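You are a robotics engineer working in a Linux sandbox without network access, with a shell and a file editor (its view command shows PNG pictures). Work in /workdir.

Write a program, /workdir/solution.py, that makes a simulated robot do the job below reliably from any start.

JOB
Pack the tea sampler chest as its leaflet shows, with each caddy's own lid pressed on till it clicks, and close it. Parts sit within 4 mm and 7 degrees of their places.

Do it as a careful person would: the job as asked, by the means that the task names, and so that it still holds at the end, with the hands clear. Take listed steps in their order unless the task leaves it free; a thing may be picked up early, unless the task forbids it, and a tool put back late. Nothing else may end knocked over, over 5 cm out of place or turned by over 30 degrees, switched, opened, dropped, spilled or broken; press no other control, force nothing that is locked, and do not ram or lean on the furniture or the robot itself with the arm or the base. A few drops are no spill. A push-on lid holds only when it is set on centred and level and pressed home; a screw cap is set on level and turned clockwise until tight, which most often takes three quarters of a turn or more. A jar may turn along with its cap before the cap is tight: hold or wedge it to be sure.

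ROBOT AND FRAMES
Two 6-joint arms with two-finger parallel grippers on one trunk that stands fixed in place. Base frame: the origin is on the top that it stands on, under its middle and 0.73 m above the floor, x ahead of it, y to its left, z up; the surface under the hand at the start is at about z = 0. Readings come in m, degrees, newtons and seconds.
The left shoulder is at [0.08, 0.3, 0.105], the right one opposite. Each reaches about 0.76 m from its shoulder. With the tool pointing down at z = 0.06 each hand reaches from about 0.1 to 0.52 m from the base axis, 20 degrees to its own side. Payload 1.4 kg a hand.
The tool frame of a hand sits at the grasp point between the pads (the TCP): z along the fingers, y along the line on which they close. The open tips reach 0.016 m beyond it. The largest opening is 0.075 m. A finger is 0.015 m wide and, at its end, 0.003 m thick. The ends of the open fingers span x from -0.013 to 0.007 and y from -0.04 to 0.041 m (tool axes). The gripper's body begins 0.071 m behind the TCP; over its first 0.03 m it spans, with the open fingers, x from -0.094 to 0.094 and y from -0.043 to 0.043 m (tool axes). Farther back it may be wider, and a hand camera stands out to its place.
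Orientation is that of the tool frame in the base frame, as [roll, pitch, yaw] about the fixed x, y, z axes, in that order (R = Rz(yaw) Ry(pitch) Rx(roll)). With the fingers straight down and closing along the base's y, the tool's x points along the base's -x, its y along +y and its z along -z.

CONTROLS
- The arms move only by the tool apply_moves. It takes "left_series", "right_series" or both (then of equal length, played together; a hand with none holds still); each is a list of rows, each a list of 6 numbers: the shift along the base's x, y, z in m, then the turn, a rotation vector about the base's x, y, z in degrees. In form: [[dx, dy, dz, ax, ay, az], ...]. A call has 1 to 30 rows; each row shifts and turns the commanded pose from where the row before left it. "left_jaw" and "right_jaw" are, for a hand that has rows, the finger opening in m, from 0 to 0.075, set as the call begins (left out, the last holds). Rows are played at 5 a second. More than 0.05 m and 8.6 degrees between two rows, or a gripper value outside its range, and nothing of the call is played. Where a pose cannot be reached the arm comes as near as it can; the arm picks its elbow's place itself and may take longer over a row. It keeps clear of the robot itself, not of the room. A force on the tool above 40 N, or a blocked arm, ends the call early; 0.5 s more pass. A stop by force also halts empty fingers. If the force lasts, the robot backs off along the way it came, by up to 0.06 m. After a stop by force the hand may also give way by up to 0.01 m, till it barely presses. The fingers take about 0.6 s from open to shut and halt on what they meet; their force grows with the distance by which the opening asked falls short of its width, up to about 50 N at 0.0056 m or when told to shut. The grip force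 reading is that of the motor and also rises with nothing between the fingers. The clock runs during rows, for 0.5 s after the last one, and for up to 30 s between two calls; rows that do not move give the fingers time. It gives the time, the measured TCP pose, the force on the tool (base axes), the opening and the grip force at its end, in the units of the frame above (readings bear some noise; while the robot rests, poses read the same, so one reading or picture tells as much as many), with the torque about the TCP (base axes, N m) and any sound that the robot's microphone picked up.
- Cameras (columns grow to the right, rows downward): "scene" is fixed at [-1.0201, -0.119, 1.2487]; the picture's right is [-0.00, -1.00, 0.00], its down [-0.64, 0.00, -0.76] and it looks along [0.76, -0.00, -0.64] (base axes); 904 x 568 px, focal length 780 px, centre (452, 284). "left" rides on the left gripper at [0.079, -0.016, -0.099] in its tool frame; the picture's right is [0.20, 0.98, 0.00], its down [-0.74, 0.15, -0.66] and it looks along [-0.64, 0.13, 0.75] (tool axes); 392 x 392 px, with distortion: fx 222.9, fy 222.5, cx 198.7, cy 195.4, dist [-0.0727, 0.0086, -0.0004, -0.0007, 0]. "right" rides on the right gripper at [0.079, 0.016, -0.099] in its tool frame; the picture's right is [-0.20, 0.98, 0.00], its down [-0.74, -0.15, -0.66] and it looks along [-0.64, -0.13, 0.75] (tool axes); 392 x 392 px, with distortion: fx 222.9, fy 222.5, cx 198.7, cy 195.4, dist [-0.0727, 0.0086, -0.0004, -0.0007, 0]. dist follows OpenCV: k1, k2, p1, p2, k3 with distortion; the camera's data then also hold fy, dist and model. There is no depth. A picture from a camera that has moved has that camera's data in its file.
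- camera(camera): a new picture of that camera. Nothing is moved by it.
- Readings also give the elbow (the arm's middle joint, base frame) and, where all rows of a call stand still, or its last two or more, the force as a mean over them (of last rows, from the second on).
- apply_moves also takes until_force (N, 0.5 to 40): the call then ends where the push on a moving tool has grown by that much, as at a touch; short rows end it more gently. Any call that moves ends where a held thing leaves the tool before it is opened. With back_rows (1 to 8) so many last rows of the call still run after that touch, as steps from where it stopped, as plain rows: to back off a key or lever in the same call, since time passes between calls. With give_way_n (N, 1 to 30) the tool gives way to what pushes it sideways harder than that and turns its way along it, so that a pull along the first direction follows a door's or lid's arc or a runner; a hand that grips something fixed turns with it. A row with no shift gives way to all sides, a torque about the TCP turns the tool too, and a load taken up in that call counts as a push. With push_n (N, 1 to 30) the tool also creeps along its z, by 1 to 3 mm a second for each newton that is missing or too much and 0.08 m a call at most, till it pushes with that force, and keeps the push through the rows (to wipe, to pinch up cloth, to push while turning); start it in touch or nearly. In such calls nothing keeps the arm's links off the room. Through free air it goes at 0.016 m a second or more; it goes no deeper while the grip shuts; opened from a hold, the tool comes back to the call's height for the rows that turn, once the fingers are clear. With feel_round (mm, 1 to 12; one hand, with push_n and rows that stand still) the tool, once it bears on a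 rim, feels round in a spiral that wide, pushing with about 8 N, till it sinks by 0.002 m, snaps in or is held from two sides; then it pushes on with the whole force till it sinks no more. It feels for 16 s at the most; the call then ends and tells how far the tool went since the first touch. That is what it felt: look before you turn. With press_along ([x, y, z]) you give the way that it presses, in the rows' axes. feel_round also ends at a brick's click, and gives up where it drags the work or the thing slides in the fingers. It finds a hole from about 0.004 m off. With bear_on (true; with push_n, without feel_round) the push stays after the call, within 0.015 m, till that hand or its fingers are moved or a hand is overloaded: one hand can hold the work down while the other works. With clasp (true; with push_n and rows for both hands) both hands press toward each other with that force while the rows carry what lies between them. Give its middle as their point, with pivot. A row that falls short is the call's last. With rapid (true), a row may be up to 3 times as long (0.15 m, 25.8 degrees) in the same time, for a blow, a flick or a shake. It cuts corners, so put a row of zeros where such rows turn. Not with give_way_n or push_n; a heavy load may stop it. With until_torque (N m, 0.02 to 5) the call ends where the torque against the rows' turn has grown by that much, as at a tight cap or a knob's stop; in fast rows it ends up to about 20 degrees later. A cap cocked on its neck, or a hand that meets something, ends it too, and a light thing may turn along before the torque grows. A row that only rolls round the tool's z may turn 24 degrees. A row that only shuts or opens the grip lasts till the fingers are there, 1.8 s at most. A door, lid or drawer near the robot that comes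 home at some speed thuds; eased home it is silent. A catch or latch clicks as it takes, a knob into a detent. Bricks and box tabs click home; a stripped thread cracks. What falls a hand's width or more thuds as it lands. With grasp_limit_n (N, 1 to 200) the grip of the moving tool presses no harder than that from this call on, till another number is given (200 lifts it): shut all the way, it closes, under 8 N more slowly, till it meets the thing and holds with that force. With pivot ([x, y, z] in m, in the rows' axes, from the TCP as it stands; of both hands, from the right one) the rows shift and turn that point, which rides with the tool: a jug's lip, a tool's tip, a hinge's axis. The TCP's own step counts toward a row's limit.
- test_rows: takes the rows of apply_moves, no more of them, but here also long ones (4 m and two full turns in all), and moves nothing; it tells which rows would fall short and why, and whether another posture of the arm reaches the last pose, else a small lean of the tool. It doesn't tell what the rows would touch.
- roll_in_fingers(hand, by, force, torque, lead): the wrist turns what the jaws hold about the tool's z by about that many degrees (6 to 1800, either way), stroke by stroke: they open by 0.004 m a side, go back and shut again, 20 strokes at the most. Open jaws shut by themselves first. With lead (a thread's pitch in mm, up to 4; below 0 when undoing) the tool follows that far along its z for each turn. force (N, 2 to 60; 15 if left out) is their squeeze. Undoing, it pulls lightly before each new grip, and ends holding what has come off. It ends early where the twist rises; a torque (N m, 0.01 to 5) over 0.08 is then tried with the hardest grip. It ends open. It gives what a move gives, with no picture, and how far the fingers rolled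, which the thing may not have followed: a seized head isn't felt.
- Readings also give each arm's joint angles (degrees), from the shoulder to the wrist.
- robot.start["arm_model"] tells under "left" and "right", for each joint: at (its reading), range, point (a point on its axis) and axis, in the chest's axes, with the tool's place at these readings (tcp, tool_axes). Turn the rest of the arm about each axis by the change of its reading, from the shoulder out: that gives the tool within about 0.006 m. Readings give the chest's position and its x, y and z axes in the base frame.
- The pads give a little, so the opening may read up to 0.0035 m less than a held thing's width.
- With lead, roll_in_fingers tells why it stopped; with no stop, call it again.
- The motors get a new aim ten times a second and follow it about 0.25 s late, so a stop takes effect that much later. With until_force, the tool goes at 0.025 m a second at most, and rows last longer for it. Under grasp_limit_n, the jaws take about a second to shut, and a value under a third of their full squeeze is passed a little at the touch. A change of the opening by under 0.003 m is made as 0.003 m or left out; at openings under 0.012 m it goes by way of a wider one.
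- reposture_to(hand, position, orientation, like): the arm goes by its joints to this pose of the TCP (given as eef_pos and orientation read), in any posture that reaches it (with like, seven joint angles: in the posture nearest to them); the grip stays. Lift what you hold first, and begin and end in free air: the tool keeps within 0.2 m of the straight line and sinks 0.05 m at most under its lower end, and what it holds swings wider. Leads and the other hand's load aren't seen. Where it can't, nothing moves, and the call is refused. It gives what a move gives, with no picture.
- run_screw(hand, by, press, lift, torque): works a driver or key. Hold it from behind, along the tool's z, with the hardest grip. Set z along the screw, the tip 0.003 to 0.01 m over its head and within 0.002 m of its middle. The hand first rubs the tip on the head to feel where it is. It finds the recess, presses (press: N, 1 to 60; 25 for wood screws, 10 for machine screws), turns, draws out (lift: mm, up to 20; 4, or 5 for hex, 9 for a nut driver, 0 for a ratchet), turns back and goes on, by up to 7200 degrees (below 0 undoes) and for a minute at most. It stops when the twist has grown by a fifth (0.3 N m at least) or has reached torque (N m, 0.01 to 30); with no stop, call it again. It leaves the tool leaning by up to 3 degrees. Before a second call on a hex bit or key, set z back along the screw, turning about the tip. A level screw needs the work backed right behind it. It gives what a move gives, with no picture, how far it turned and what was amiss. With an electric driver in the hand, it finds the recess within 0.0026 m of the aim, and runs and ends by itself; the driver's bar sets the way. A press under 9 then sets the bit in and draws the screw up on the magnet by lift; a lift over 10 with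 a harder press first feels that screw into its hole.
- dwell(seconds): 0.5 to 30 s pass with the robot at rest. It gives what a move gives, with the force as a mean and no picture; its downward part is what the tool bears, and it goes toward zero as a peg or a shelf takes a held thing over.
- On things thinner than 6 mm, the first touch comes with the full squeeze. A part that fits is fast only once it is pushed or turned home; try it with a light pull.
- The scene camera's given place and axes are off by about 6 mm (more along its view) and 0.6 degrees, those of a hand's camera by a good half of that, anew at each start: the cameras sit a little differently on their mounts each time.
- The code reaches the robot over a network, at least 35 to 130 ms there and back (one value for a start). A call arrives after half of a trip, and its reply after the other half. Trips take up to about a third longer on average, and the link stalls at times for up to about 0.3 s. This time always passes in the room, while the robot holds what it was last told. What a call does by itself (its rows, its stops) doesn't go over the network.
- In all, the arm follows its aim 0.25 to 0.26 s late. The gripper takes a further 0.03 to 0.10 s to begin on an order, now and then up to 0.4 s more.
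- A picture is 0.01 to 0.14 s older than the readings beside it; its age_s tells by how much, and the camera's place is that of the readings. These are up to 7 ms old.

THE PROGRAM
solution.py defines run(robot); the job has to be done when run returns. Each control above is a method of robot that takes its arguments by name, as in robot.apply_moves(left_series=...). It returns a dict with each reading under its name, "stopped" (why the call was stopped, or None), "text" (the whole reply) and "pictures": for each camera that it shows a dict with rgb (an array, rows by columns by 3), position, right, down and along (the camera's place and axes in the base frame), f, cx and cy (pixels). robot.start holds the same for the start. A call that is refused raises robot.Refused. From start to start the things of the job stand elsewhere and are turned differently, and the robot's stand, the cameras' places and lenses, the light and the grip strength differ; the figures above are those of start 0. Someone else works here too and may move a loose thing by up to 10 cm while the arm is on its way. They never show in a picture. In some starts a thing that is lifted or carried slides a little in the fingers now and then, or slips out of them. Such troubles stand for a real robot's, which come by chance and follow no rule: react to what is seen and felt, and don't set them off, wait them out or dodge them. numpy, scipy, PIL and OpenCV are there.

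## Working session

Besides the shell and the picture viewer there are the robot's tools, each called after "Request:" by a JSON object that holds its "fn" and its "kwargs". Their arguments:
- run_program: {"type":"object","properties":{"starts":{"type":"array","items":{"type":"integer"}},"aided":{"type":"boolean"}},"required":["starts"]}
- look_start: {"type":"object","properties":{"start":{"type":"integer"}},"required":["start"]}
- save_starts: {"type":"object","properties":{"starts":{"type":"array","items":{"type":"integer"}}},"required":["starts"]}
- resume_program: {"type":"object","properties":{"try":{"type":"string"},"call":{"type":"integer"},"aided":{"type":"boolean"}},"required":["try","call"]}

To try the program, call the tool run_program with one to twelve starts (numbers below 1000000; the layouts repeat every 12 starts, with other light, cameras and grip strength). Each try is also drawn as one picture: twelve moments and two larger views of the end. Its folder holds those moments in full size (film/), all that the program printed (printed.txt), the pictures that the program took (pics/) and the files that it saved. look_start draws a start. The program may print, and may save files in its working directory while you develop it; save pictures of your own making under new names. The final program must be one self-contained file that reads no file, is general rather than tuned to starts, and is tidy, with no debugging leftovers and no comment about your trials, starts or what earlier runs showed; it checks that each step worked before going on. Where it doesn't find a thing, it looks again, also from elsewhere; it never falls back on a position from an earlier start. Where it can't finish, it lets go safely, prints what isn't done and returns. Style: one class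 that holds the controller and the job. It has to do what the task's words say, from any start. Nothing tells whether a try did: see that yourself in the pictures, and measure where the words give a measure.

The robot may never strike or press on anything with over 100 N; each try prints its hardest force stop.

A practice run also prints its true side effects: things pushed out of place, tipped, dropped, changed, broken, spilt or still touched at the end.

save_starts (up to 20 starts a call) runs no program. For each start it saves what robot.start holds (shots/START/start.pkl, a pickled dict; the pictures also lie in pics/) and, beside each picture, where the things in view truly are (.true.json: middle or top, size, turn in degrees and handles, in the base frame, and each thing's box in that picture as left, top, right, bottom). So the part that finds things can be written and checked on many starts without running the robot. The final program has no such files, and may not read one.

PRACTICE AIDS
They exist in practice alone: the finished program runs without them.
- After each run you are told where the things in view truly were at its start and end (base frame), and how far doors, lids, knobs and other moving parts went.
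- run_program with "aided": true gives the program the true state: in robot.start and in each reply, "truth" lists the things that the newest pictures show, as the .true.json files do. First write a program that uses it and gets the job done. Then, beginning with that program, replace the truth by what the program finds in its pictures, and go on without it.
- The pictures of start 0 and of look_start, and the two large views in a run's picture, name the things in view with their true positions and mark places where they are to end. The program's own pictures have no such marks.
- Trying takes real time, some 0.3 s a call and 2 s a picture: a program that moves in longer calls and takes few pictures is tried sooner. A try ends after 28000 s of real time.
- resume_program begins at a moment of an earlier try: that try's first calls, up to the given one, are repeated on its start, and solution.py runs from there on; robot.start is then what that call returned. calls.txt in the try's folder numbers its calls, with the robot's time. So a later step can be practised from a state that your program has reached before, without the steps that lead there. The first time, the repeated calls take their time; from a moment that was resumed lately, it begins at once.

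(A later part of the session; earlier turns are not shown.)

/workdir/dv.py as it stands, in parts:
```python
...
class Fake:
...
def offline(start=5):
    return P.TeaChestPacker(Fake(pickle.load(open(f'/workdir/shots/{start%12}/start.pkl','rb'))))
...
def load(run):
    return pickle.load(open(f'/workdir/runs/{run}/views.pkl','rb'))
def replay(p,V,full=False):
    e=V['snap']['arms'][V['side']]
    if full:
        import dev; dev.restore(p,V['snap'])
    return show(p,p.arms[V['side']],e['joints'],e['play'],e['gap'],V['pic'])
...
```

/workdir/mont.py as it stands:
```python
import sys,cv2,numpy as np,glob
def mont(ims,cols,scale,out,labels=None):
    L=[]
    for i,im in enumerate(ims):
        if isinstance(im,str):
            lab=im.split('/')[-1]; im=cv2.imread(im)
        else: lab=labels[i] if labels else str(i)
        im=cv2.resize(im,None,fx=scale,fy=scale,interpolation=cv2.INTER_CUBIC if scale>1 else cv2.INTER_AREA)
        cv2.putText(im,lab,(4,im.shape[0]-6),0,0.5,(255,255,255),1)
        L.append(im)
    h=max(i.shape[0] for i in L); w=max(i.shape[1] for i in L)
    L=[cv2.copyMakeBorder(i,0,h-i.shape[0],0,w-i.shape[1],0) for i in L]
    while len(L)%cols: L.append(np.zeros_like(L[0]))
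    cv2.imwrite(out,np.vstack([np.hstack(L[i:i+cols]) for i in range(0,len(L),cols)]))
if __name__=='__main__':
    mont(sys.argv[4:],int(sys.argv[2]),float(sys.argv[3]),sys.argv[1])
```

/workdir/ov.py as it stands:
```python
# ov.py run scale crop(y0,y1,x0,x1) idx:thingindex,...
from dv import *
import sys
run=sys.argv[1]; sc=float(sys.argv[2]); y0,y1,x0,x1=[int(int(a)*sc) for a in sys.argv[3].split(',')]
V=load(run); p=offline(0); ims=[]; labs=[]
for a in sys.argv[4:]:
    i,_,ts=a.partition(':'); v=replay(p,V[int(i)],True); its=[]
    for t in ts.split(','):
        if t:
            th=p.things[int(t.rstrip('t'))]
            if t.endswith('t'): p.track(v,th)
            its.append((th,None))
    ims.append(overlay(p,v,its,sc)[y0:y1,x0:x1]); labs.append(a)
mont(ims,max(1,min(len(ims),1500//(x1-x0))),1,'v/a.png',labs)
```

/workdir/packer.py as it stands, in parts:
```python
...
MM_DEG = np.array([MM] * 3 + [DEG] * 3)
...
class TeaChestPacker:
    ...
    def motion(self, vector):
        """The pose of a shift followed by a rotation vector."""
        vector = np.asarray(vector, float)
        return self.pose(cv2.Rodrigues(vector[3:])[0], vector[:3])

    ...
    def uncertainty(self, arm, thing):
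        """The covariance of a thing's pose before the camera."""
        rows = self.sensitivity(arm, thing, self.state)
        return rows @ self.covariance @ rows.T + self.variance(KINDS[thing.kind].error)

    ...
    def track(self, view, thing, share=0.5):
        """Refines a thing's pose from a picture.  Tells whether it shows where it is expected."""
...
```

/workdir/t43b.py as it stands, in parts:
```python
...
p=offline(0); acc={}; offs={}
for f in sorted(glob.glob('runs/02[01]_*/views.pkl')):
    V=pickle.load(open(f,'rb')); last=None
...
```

```bash
cd /workdir && cut -c1-120 runs/023_start37/dev.txt | tail -n +41; grep -h -B3 "to \[ 0.  0. -5.\]" runs/02[01]*/dev.txt | grep -A1 "to \[0. 0. 2.\]" | grep -v "^--" | cut -c1-100
```

```text
   #375 to [0. 0. 3.] -> [-0.4 -0.8  5.7  0.4 -0.1 -0. ] F [0.8 2.4 3.3]
   #376 to [ 0.  0. -1.] -> [-0.4 -0.8  4.3  0.3 -0.5  0. ] F [-1.3 -0.6  6.8]
   #377 to [0. 0. 3.] -> [ 2.6 -0.4  5.2  0.3 -0.7  0.1] F [2.1 0.2 0.1]
   #378 to [ 0.  0. -1.] -> [ 1.9  0.5  4.2  0.3 -0.7  0.1] F [ 0.7 -1.6  5.5]
   #379 to [0. 0. 3.] -> [ 0.4 -2.2  5.6 -0.1 -0.2 -0.1] F [-1.4  0.   0.5]
   #380 to [ 0.  0. -1.] -> [ 0.3 -2.2  4.1 -0.2 -0.4 -0.2] F [-1.1 -0.4  4.8]
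   #381 to [0. 0. 3.] -> [ 1.6  0.4  5.1 -0.  -0.5 -0.2] F [1.8 0.5 1.5]
   #382 to [ 0.  0. -1.] -> [ 1.3  0.6  4.4 -0.  -0.4 -0.1] F [-0.2  0.6  7.5]
   #383 to [0. 0. 3.] -> [ 2.2 -1.5  5.2 -0.1 -0.3 -0.2] F [0.6 1.  0.7]
   #384 to [ 0.  0. -1.] -> [ 0.9 -0.6  4.3 -0.1 -0.4  0. ] F [-0.1 -0.3  9.4]
   #385 to [0. 0. 3.] -> [ 0.9  1.   5.4  0.3 -0.2  0. ] F [0.8 1.7 1.9]
   #386 to [ 0.  0. -1.] -> [ 1.3  0.7  4.2  0.2 -0.2 -0.1] F [-0.3  0.9  7.2]
   #387 to [0. 0. 3.] -> [-1.7 -1.3  5.4 -0.1  0.4  0.1] F [-0.5  0.5 -0.3]
   #388 to [ 0.  0. -1.] -> [-1.6 -1.3  4.7 -0.2  0.3  0. ] F [-2.   0.   5.3]
   #389 to [0. 0. 3.] -> [ 0.5 -3.1  4.9 -0.2 -0.1 -0.1] F [0.6 0.2 1.3]
   #390 to [ 0.  0. -1.] -> [-0.4 -2.3  4.1 -0.2 -0.2  0.1] F [-1.1 -1.1  6. ]
   #391 to [0. 0. 3.] -> [ 2.6 -3.3  4.8 -0.5 -0.6 -0. ] F [1.7 0.5 0.2]
   #392 to [ 0.  0. -1.] -> [ 1.7 -2.4  4.1 -0.5 -0.6  0.1] F [-0.7 -0.6  6.7]
   #393 to [0. 0. 3.] -> [ 4.1 -1.1  5.  -0.5 -0.8  0.1] F [1.6 1.6 0.3]
   #394 to [ 0.  0. -1.] -> [ 4.2 -0.3  4.4  0.2 -1.2  0. ] F [1.8 0.6 4.4]
   #395 to [0. 0. 3.] -> [ 4.7  1.5  5.1  0.6 -1.1 -0. ] F [0.6 0.  1.1]
   #396 to [ 0.  0. -1.] -> [ 4.8  2.2  4.1  0.4 -1.4 -0. ] F [ 0.5 -0.5  5.5]
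   #397 to [0. 0. 3.] -> [ 3.   3.1  5.7  0.4 -0.8  0. ] F [2.2 1.8 0.5]
   #398 to [ 0.  0. -1.] -> [ 4.1  2.6  4.1  0.4 -1.1 -0.1] F [0.1 0.6 6.8]
   #399 to [0. 0. 3.] -> [ 1.4  2.9  6.2  0.4 -0.4  0. ] F [0.6 1.1 0.5]
   #400 to [ 0.  0. -1.] -> [ 1.7  2.8  4.1  0.7 -0.8  0. ] F [-0.4  2.4  8.6]
   #401 to [0. 0. 3.] -> [-1.2  0.7  5.5  0.4 -0.2  0.1] F [0.  1.9 2.1]
   #402 to [ 0.  0. -1.] -> [-1.2  0.6  4.5  0.3 -0.1  0.2] F [-1.9  2.1  4.7]
   v6 track chest lid True n328 s0.86 e1562 [-0.9 -0.8 -4.  -0.7  0.7 -0.3]
   v6 track chest False n129 s0.45 e171 [ 0.  0.  0.  0.  0. -0.]
   v6 track red lid False n16 s1.00 e69 [ 0.  0.  0. -0.  0. -0.]
   v6 track yellow lid True n62 s0.74 e189 [ 0.2 -0.4 -0.1  0.   0.  -0. ]
   v6 track green lid True n40 s0.50 e-25 [ 0.1 -0.1 -0.   0.   0.  -0. ]
   v6 track blue lid False n8 s1.00 e45 [ 0. -0.  0. -0. -0. -0.]
   v6 track purple lid True n27 s0.62 e20 [-0.1 -0.2  0.   0.   0.  -0. ]
   v6 track black lid True n25 s0.67 e25 [ 0.  -0.1  0.   0.  -0.  -0. ]
   #406 to [ 0.  0. 38.] -> [ 0.  -1.6 37.4 -0.4 -0.   0. ] F [ 1.5  1.7 -0.9]
   v7 track chest lid True n331 s0.87 e1572 [-0. -0. -0. -0. -0. -0.]
   v7 track chest False n103 s0.32 e166 [ 0.  0.  0. -0. -0.  0.]
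   v7 track red lid True n21 s0.79 e76 [-1.1 -1.1  0.   0.1 -0.1 -0.1]
   v7 track yellow lid True n64 s0.78 e214 [ 0.1 -0.2  0.   0.   0.  -0. ]
   v7 track green lid True n43 s0.52 e-8 [ 0.1 -0.1 -0.   0.   0.  -0. ]
   v7 track blue lid False n14 s0.85 e68 [-0.  0. -0. -0.  0. -0.]
   v7 track purple lid True n28 s0.61 e13 [-0.1 -0.1  0.   0.   0.  -0. ]
   v7 track black lid True n28 s0.73 e40 [ 0.1 -0.1  0.   0.  -0.   0. ]
   #408 to [ 0.  0. 38.] -> [ 0.4  0.9 38.6  0.1 -0.2  0.1] F [ 0.5 -0.4 -3.1]
   #409 to [ 0.  0. 15.] -> [-0.8  0.2 13.1 -0.1  0.2 -0.5] F [ 0.1  0.7 -1.9]
   #410 to [0. 0. 3.] -> [-0.2 -1.3  1.3 -0.2 -0.1 -0.1] F [-0.9 -0.6 -1.3]
   #411 to [ 0.  0. -1.] -> [-0.5 -1.   0.5 -0.2  0.   0.1] F [-0.6  0.6  2.4]
   #412 to [ 0.  0. -5.] -> [-0.1 -0.7 -0.1 -0.1 -0.  -0. ] F [-0.6  0.9  5.4]
   #414 jaw 27 -> 26.6 0.0
   v8 track chest False n7 s0.36 e-33 [ 0.  0.  0. -0. -0.  0.]
   v8 track chest lid True n281 s0.85 e1165 [-1.8  0.1 -0.  -0.2  0.4  0.5]
== done 16 call 416 t 816 real 524 {'apply_moves': 509, 'camera': 10}
   #388 to [0. 0. 2.] -> [-0.3 -0.8  1.5 -0.   0.1 -0.1] F [ 1.4  1.4 -0.8]
   #389 to [ 0.  0. -5.] -> [-1.4 -0.5 -0.3  0.1  0.4  0.1] F [ 2.1 -0.5  5.9]
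   #380 to [0. 0. 2.] -> [-0.8 -1.2  2.2  0.3  0.1 -0.2] F [ 1.7  0.4 -1.1]
   #381 to [ 0.  0. -5.] -> [-0.7 -0.1  0.1  0.4  0.1  0.1] F [0.2 1.1 6.1]
   #381 to [0. 0. 2.] -> [-0.1 -0.1  3.   0.1 -0.1  0.1] F [ 1.8  1.  -1. ]
   #382 to [ 0.  0. -5.] -> [-0.3  0.2  0.3  0.1 -0.1  0.3] F [0.9 1.1 5.1]
   #383 to [0. 0. 2.] -> [-0.5 -0.4  1.2  0.3 -0.  -0. ] F [ 1.6 -0.8  1.3]
   #384 to [ 0.  0. -5.] -> [-0.4 -0.2  0.4  0.3 -0.   0.1] F [-0.8 -0.2  4.6]
   #385 to [0. 0. 2.] -> [ 1.2  0.3  1.7  0.5 -0.2 -0.1] F [ 0.3  0.5 -0.9]
   #386 to [ 0.  0. -5.] -> [ 0.9  0.8  0.8  0.5 -0.3  0.1] F [1.3 0.7 4.4]
   #425 to [0. 0. 2.] -> [-0.3 -1.   0.4 -0.1  0.  -0.1] F [ 0.1 -0.8 -0.9]
   #426 to [ 0.  0. -5.] -> [-0.3 -0.8 -0.1 -0.1  0.   0. ] F [0.1 1.4 5.1]
   #393 to [0. 0. 2.] -> [ 0.5 -1.   1.1  0.1 -0.2 -0.1] F [ 1.9 -0.4  0.3]
   #394 to [ 0.  0. -5.] -> [-0.3 -0.1  0.2  0.3 -0.   0.1] F [1.3 0.  4.2]
   #394 to [0. 0. 2.] -> [-0.1 -0.9  1.9  0.2 -0.  -0.1] F [ 2.2  0.8 -0.4]
   #395 to [ 0.  0. -5.] -> [-0.7 -0.8  1.2  0.2  0.1 -0. ] F [ 1.6 -0.9  4.1]
```

Request:
{"fn": "resume_program", "kwargs": {"try": "022_start17", "call": 99, "aided": true}}

```text
start 17: the program ran to its end; ended at 418 s after 96 calls; force stops 0; side effects: none; picture: runs/024_start17/film.png
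truly, at the start (base frame, m): sampler chest middle [0.337, -0.238, 0.02], turned -54.0 degrees; long divider middle [0.177, -0.116, 0.022], turned -62.0 degrees; short divider middle [0.119, -0.148, 0.022], turned -62.0 degrees; short divider middle [0.148, -0.132, 0.022], turned -62.0 degrees; small red caddy middle [0.281, 0.021, 0.028], turned -49.0 degrees; small yellow caddy middle [0.259, -0.084, 0.028], turned -42.0 degrees; small green caddy middle [0.248, 0.142, 0.028], turned -60.0 degrees; small blue caddy middle [0.164, 0.076, 0.028], turned -27.0 degrees; small purple caddy middle [0.359, -0.104, 0.028], turned -47.0 degrees; small black caddy middle [0.222, -0.028, 0.028], turned -36.0 degrees; glazed chest lid middle [0.573, -0.334, 0.033], turned -52.0 degrees; yellow caddy lid middle [0.538, -0.476, 0.007], turned -51.0 degrees; green caddy lid middle [0.344, -0.425, 0.007], turned -62.0 degrees; blue caddy lid middle [0.479, -0.404, 0.007], turned -53.0 degrees; purple caddy lid middle [0.44, -0.45, 0.007], turned -52.0 degrees; black caddy lid middle [0.429, -0.355, 0.007], turned -57.0 degrees
truly, at the end (base frame, m): sampler chest middle [0.335, -0.239, 0.02], turned -54.0 degrees; long divider middle [0.336, -0.239, 0.023], turned 126.0 degrees; short divider middle [0.18, -0.141, 0.031], turned -84.0 degrees; short divider middle [0.227, -0.143, 0.002], turned -62.0 degrees; small red caddy middle [0.281, 0.021, 0.028], turned -49.0 degrees; small yellow caddy middle [0.316, -0.248, 0.05], turned 126.0 degrees; small green caddy middle [0.248, 0.142, 0.028], turned -60.0 degrees; small blue caddy middle [0.164, 0.076, 0.028], turned -27.0 degrees; small purple caddy middle [0.359, -0.104, 0.028], turned -47.0 degrees; small black caddy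 middle [0.21, -0.019, 0.028], turned -54.0 degrees; glazed chest lid middle [0.573, -0.334, 0.033], turned -52.0 degrees; red caddy lid middle [0.404, -0.515, 0.007], turned -78.0 degrees; yellow caddy lid middle [0.538, -0.476, 0.007], turned -51.0 degrees; green caddy lid middle [0.344, -0.425, 0.007], turned -62.0 degrees; blue caddy lid middle [0.479, -0.404, 0.007], turned -53.0 degrees; purple caddy lid middle [0.44, -0.45, 0.007], turned -52.0 degrees
Not packed: short divider, short divider, red caddy, green caddy, blue caddy, purple caddy, black caddy, red lid, yellow lid, green lid, blue lid, purple lid, black lid, chest lid.
done 2
```

```bash
cd /workdir && cut -c1-130 runs/024_start17/dev.txt | grep -v "track chest"
```

```text
   #101 jaw 70 -> 70.0 0.1
  locate yellow caddy
   v0 track yellow caddy True n144 s0.91 e455 [-0.2 -0.3  0.2 -0.   0.4 -0. ]
   v1 track yellow caddy True n88 s0.81 e185 [ 0.1  0.  -0.   0.  -0.2 -0. ]
   v2 track yellow caddy True n153 s0.86 e389 [ 0.2  0.   0.1  0.  -0.3  0. ]
   v0 rummage yellow caddy True 34s [228.9 -77.3  21.9] tilt 90
   TRUE [241. -75.  22.] tilt 90
  relay yellow caddy
  turn_over yellow caddy
  take left yellow caddy w44 o66 score 22 lean 15
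   v3 track yellow caddy True n26 s0.22 e-162 [-17.7 -13.1  30.3  -5.7   0.4  -3.6]
  relay yellow caddy
  turn_over yellow caddy
  take left yellow caddy w44 o66 score 21 lean 15
   v4 track yellow caddy False n33 s0.23 e-306 [ 0.  0.  0. -0. -0.  0.]
  locate yellow caddy
   v5 track yellow caddy True n118 s0.70 e246 [ 1.  -0.3  1.4 -0.5 -0.3  0.6]
   v6 track yellow caddy True n74 s0.64 e94 [-2.5 -0.2 -2.7  0.1  0.6 -1.5]
   v7 track yellow caddy True n140 s0.80 e283 [-0.1  1.   0.6 -0.1 -0.1  0.6]
   v5 rummage yellow caddy True 33s [ 246.6 -108.1   35.9] tilt 95
   TRUE [241. -75.  22.] tilt 90
  relay yellow caddy
  turn_over yellow caddy
  take left yellow caddy w44 o66 score 22 lean 20
   v8 track yellow caddy True n133 s0.90 e521 [-6.7  0.5  4.1 -0.2 -0.5  0. ]
   v9 track yellow caddy True n117 s0.76 e487 [-0.7  0.7  1.9 -0.2  0.2 -0. ]
   #126 jaw 0 -> 43.4 39.4
== took yellow caddy call 127 t 282 real 185 {'apply_moves': 99, 'camera': 12}
   v10 track yellow caddy True n125 s0.94 e715 [ 1.4 -0.   0.6 -0.   0.4  0.1]
  hand_over from left at [300.    0.  202.5] width 44.0 apart 6.3 [-60.5 -25.4 132.   21.1  28.3 101. ] [ 56.  -40.4 160.  -35.2 -
   v11 track yellow caddy True n107 s0.81 e474 [ 0.1  0.1 -0.   0.1 -0.2 -0.1]
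   v12 track yellow caddy False n20 s0.15 e-394 [-0. -0.  0. -0.  0. -0.]
   v13 track yellow caddy False n20 s0.16 e-518 [ 0. -0.  0. -0.  0.  0.]
   v14 track yellow caddy False n10 s0.08 e-641 [ 0.  0. -0.  0. -0. -0.]
   #141 jaw 0 -> 0.0 39.4
   #142 jaw 66 -> 65.2 0.0
   #144 jaw 66 -> 65.5 0.1
   v15 track yellow caddy True n110 s0.85 e508 [ 0.1  0.1 -0.1  0.1 -0.2 -0.1]
== unpassed call 147 t 315 real 265 {'apply_moves': 171, 'camera': 20}
  hand_over from left at [300.    0.  202.5] width 44.0 apart 7.1 [-60.5 -25.4 131.9  21.2  28.  100.7] [ 55.7 -40.5 160.1 -35.3 -
   v16 track yellow caddy True n109 s0.82 e498 [ 0.   0.  -0.   0.  -0.1 -0. ]
   v17 track yellow caddy False n15 s0.12 e-407 [-0. -0.  0.  0. -0.  0.]
   v18 track yellow caddy False n16 s0.14 e-505 [ 0.  0. -0.  0. -0.  0.]
   v19 track yellow caddy False n8 s0.06 e-672 [-0. -0.  0. -0.  0. -0.]
   #159 jaw 0 -> 42.8 40.0
   #160 jaw 66 -> 66.4 0.0
   v20 track yellow caddy False n23 s0.10 e-638 [-0.  0.  0.  0. -0. -0.]
== passed call 163 t 339 real 323 {'apply_moves': 222, 'camera': 27}
   v21 track yellow caddy False n26 s0.14 e-610 [-0.  0.  0. -0.  0.  0.]
   #166 to [ 0.  0. 40.] -> [ 1.4  0.3 41.3 -0.3 -0.7 -0.5] F [0.1 0.  0.2]
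   v22 track yellow caddy False n25 s0.10 e-588 [ 0.  0. -0.  0. -0. -0.]
   #168 to [ 0.  0. 26.] -> [-0.6 -2.5 37.5 -1.3  0.4 -0.2] F [1.8 1.5 6.7]
   #169 to [ 0.  0. 22.] -> [-1.4 -8.5 32.7 -2.6  0.5 -0.2] F [1.1 0.5 7.4]
   #170 to [ 0.  0. 26.] -> [-0.4 -1.3 33.1 -0.5  0.2 -0.1] F [1.7 0.6 7.9]
   #171 to [ 0.  0. 22.] -> [-0.3 -3.5 31.7 -1.   0.1  0.2] F [0.7 0.7 7.2]
   #172 to [ 0.  0. 26.] -> [-0.4 -1.3 32.3 -0.1  0.1 -0.1] F [0.8 0.3 6.3]
   #173 to [ 0.  0. 22.] -> [-1.  -4.9 30.3 -1.2  0.2 -0.1] F [1.7 1.  8.5]
   #174 to [ 0.  0. 26.] -> [-1.5 -3.5 31.4 -0.9  0.2 -0.1] F [-0.1 -0.2  4.2]
   #175 to [ 0.  0. 22.] -> [-1.4 -5.3 30.7 -1.2  0.4 -0.1] F [1.8 1.4 7.1]
   #176 to [ 0.  0. 26.] -> [-0.1 -3.3 30.2 -0.9 -0.1  0.1] F [0.5 0.  4.6]
   #177 to [ 0.  0. 22.] -> [-0.9 -4.  29.3 -0.9  0.3 -0.1] F [0.2 1.  5.8]
   #178 to [ 0.  0. 26.] -> [-0.6 -5.6 30.4 -0.9  0.1  0.1] F [0.  0.6 4.7]
   #179 to [ 0.  0. 22.] -> [-1.7 -8.9 28.6 -2.1  0.4 -0. ] F [2.5 1.4 7.6]
   #180 to [ 0.  0. 26.] -> [-2.1 -5.1 28.1 -0.8  0.3  0.1] F [1.7 1.3 5.4]
   #181 to [ 0.  0. 22.] -> [-2.2 -7.6 26.8 -1.7  0.5 -0.1] F [2.9 1.5 6.8]
   #182 to [0. 0. 2.] -> [ -2.6 -21.1   8.9  -4.4   0.4   0.1] F [2.2 0.9 4.8]
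   v23 track yellow caddy False n30 s0.21 e-484 [ 0.  0.  0.  0. -0.  0.]
   #186 to [ 0.  0. 40.] -> [ 1.1  0.1 39.8 -0.  -0.1 -0. ] F [1.8 0.  0.9]
   v24 track yellow caddy False n31 s0.16 e-464 [ 0. -0.  0.  0. -0. -0.]
   #188 to [ 0.  0. 26.] -> [-1.3  0.7 24.3  0.2  0.2 -0.3] F [ 0.5 -0.4 -0.3]
   #189 to [ 0.  0. 22.] -> [-0.7  0.5 22.  -0.1  0.2 -0.1] F [ 1.7 -0.5 -0.6]
   #190 to [0. 0. 2.] -> [ 0.8  4.1  4.3  0.6 -0.1  0.1] F [-1.9 -1.4  2.4]
   #192 jaw 48 -> 47.9 0.0
   v25 track yellow caddy True n22 s0.32 e-173 [-0.4  4.1 -0.1 -0.1 -0.   2.6]
== done 2 call 194 t 415 real 492 {'apply_moves': 383, 'camera': 33}
```

View /workdir/runs/024_start17/film.png

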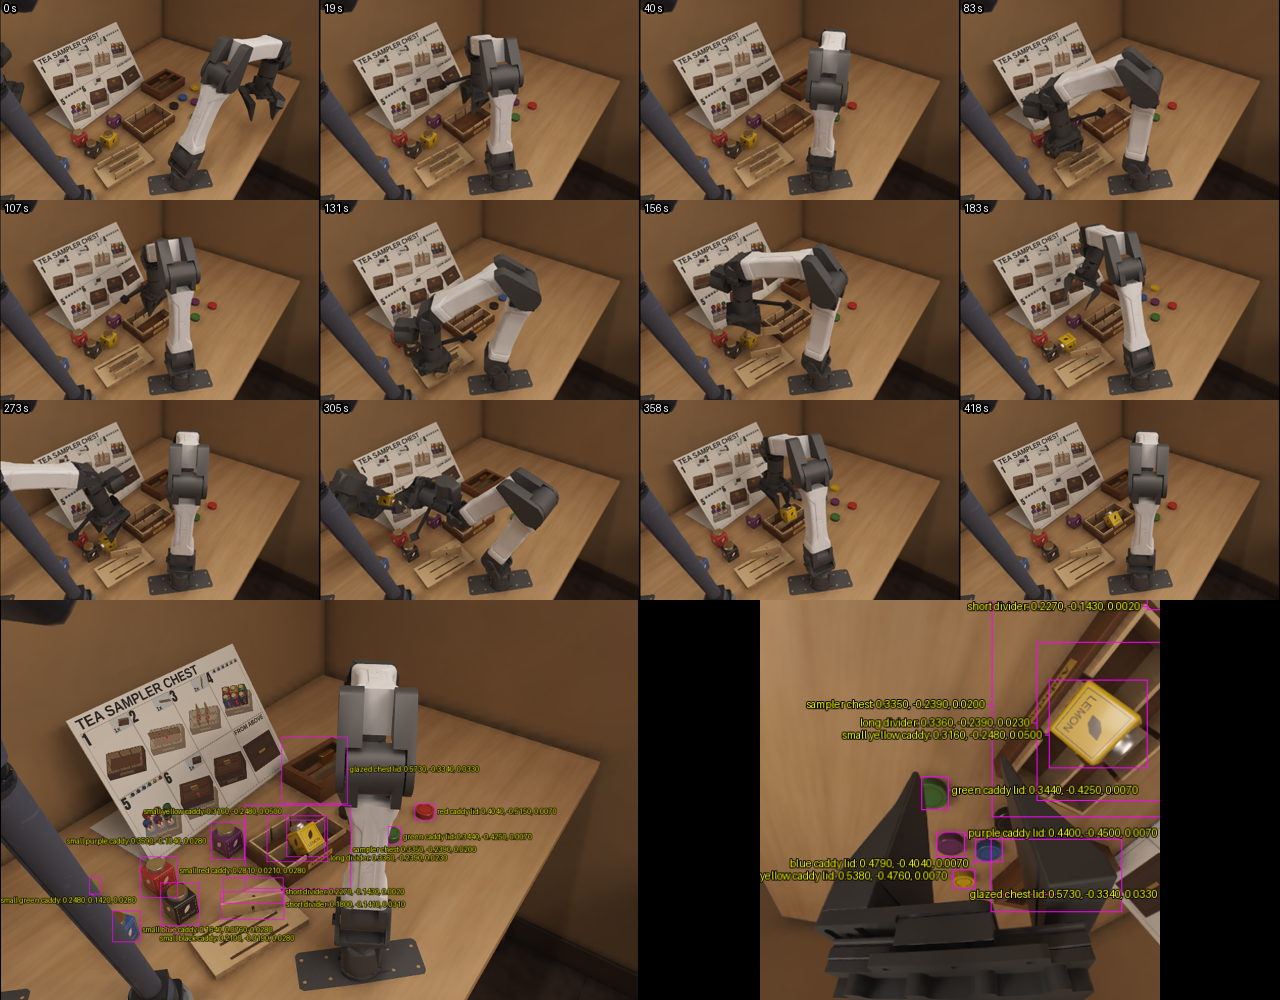

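```bash
cd /workdir && python ov.py 024_start17 1.2 0,392,0,392 10:5 11:5 12:5 13:5 14:5 20:5
```

```text
(no output)
```

View /workdir/v/a.png

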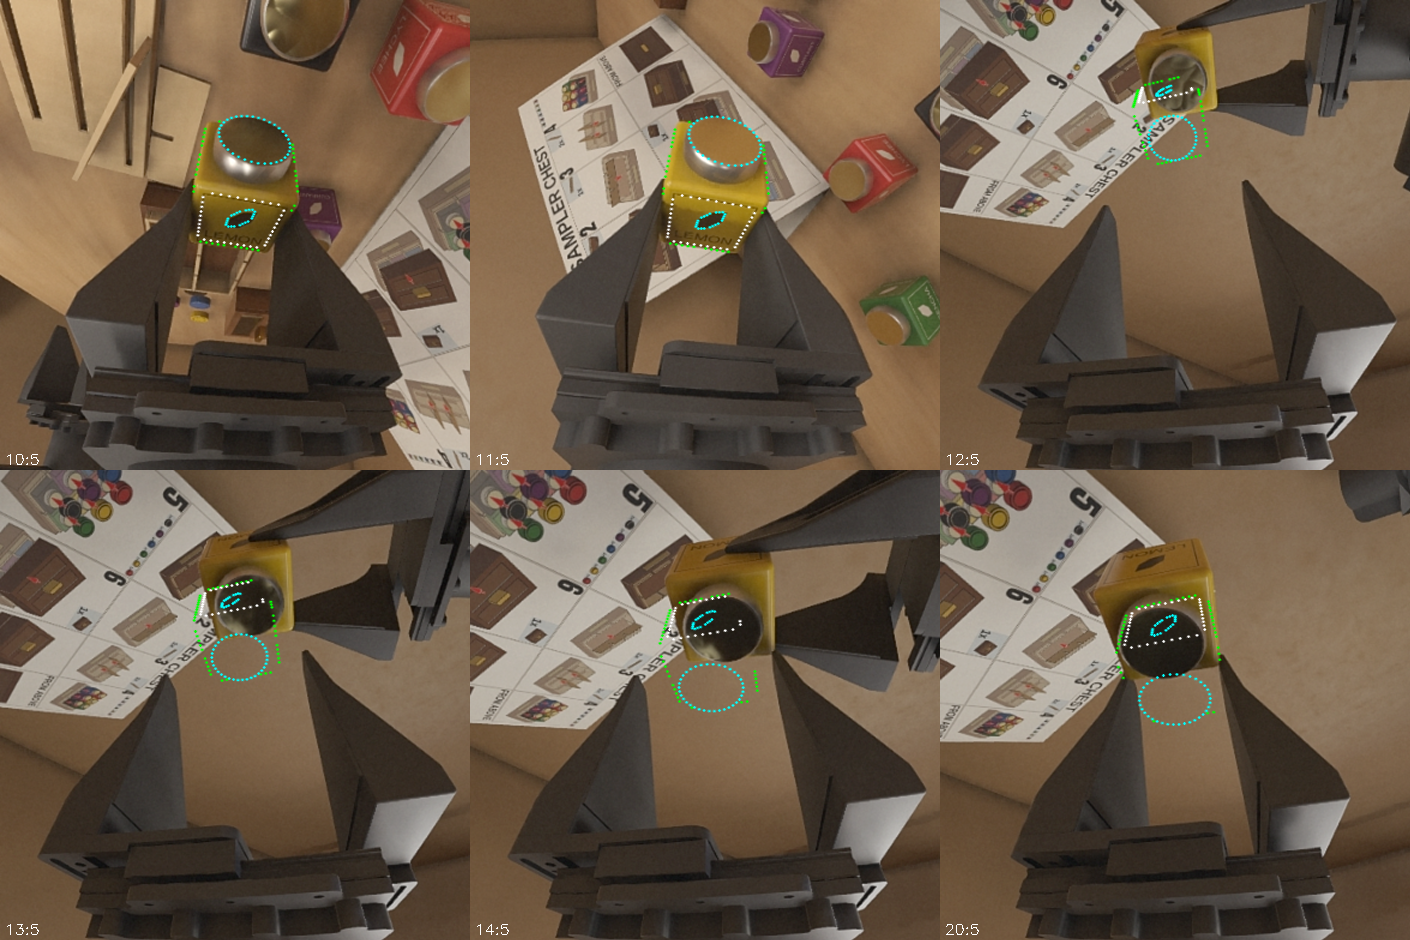

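```bash
cd /workdir && python ov.py 024_start17 1.2 0,300,0,392 3:5,4,9 4:5,4,9 8:5,4,9 && python - <<'E'
from dv import *
V=load('024_start17'); p=offline(0)
for i in (3,4,5,8,9,12):
    v=replay(p,V[i],True); print(i,V[i]['side'],p.state[p.left.slot][:23].round(1)); print('   sd',np.sqrt(np.diag(p.uncertainty(v.arm,p.things[5])))/MM_DEG)
print(p.state[p.right.slot][:23].round(1))
E
```

```text
3 left [-0.   0.  -0.   0.   0.   0.   0.4  0.4 -0.9 -0.8  0.1 -1.3  2.9  7.  -0.1  0.2  0.1  0.   0.   0.   0.  -0.4 -0. ]
   sd [11.   7.3 14.4  2.9  3.   2.2]
4 left [-0.1 -0.8 -0.8 -4.7 -2.2  0.7  0.4  0.4 -0.9 -0.8  0.1 -1.2  2.9  7.  -0.1  0.2  0.   0.1 -0.7  0.7 -0.  -0.4 -0.1]
   sd [1.2 1.5 1.6 1.3 1.7 1.1]
5 left [-0.1 -0.8 -0.8 -4.7 -2.2  0.7  0.4  0.4 -0.9 -0.8  0.1 -1.2  2.9  7.  -0.1  0.2  0.   0.1 -0.7  0.7 -0.  -0.4 -0.1]
   sd [3.3 1.6 2.1 1.3 1.7 1.2]
8 left [ 0.1 -0.9 -0.7 -3.4 -2.2 -0.5  0.3  0.4 -0.9 -0.8  0.1 -1.2  2.5  7.1 -0.4  0.1  0.   1.3 -4.8  0.8 -0.  -0.4 -0.3]
   sd [2.3 1.  1.4 1.2 1.2 0.9]
9 left [-0.  -0.9 -0.8 -3.2 -1.9  0.1  0.3  0.4 -0.8 -0.8  0.1 -1.2  2.4  7.1 -0.4  0.1  0.   1.3 -5.1  0.8 -0.  -0.4 -0.4]
   sd [0.8 0.7 1.2 1.2 1.4 0.8]
12 right [-0.1 -0.8 -1.3 -2.5 -1.6  0.5  0.4  0.4 -0.9 -0.8  0.1 -1.2  2.3  7.1 -0.4  0.2  0.   1.4 -5.9  0.5 -0.  -0.4 -0.5]
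   sd [3.3 2.5 2.  1.4 1.4 1.1]
[ 0.   0.4  0.3  3.4 -2.4 -1.4  0.3  0.4 -0.9 -1.   0.1  1.7  0.9  7.9  0.2  0.   0.   0.1  1.5  1.3  0.1 -0.4  0.1]
```

View /workdir/v/a.png

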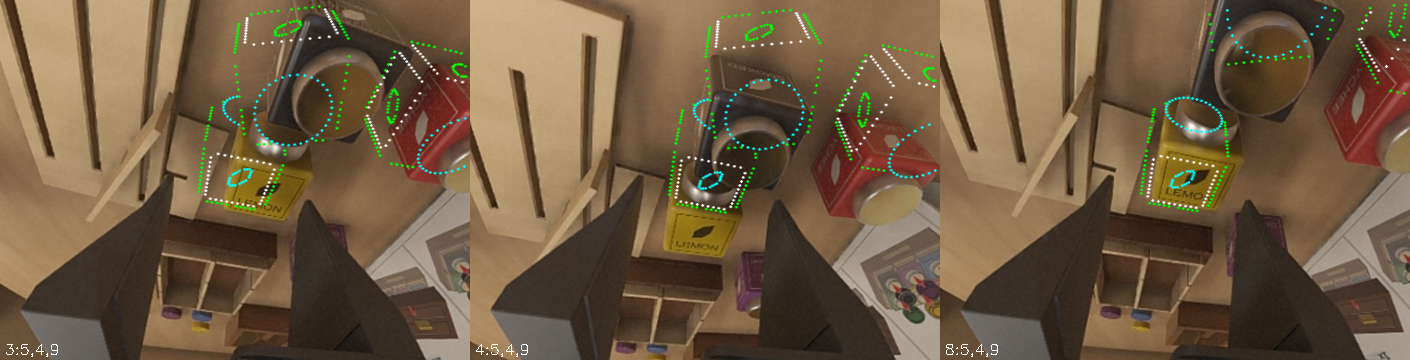

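```bash
cd /workdir && cat > t47.py <<'E'
# share/evidence of tracks by caller, true and deliberately wrong
from dv import *
import glob,collections,sys
R=collections.defaultdict(list)
class Q(P.TeaChestPacker):
    def fit_pose(s,*a): f=super().fit_pose(*a); s.fits.append(f); return f
p=Q(Fake(pickle.load(open('shots/0/start.pkl','rb'))))
rng=np.random.default_rng(0)
def best(v,t):
    p.fits=[]; p.track(v,t,2); return max(p.fits,key=lambda f:f.evidence-6*f.surprise)
for run in sorted(glob.glob('runs/02[01]_*')):
    V=load(run[5:]); prev=None
    for e in V:
        v=replay(p,e,True); held=v.arm.held
        if e['by'][-1]=='leave' and prev is not None:
            t=p.things[prev]; f=best(v,t); R['leave',t.kind].append((f.share,f.evidence,f.matched))
            t.base=t.base@p.motion(np.r_[rng.normal(0,4,2),14,rng.normal(0,15,2)*(t.kind=='caddy'),0]*MM_DEG); f=best(v,t); R['leave wrong',t.kind].append((f.share,f.evidence,f.matched))
        if held:
            prev=[i for i,t in enumerate(p.things) if t is held][0]
            if e['by'][-1]=='bring':
                f=best(v,held); R['held',held.kind].append((f.share,f.evidence,f.matched))
                held.base=held.base@p.motion(np.r_[15,0,-10,0,25,0]*MM_DEG); f=best(v,held); R['held wrong',held.kind].append((f.share,f.evidence,f.matched))
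for k in sorted(R):
    a=np.array(R[k]); q=[100,97,90,50] if 'wrong' in k[0] else [0,3,10,50]
    print(k,len(a),'share',np.percentile(a[:,0],q).round(2),'ev',np.percentile(a[:,1],q).round(),'n',np.percentile(a[:,2],q).round())
E
python t47.py
```

```text
('held', 'caddy') 88 share [0.7 0.7 0.8 0.8] ev [415. 448. 482. 591.] n [100. 104. 109. 116.]
('held', 'cover') 11 share [0.3 0.3 0.5 0.8] ev [ 766.  817.  934. 1382.] n [227. 235. 255. 288.]
('held', 'divider') 45 share [0.7 0.8 0.9 1. ] ev [475. 535. 552. 581.] n [70. 70. 71. 74.]
('held', 'lid') 72 share [0.5 0.6 0.6 0.9] ev [-42.   9.  27. 287.] n [33. 37. 40. 58.]
('held wrong', 'caddy') 88 share [0.4 0.4 0.3 0.2] ev [ -91. -108. -231. -355.] n [62. 48. 39. 30.]
('held wrong', 'cover') 11 share [0.3 0.3 0.2 0.2] ev [ -41.  -69. -134. -869.] n [103.  98.  88.  59.]
('held wrong', 'divider') 45 share [0.6 0.6 0.3 0.2] ev [206. 191. 184. 130.] n [45. 44. 43. 36.]
('held wrong', 'lid') 72 share [0.6 0.5 0.4 0.4] ev [ 39. -27. -35. -78.] n [37. 34. 31. 28.]
('leave', 'caddy') 66 share [0.5 0.6 0.7 0.8] ev [ 26. 105. 146. 258.] n [45. 56. 60. 69.]
('leave', 'cover') 8 share [0.6 0.6 0.7 0.8] ev [ 927.  934.  950. 1063.] n [247. 247. 247. 257.]
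('leave', 'divider') 42 share [0.6 0.7 0.9 1. ] ev [403. 413. 426. 479.] n [68. 72. 72. 83.]
('leave wrong', 'caddy') 66 share [0.5 0.4 0.3 0.2] ev [ -42.  -92. -154. -298.] n [54. 52. 44. 33.]
('leave wrong', 'cover') 8 share [0.4 0.4 0.4 0.3] ev [-415. -434. -479. -634.] n [127. 126. 125. 114.]
('leave wrong', 'divider') 42 share [0.9 0.9 0.8 0.5] ev [558. 532. 495. 396.] n [96. 89. 87. 80.]
```

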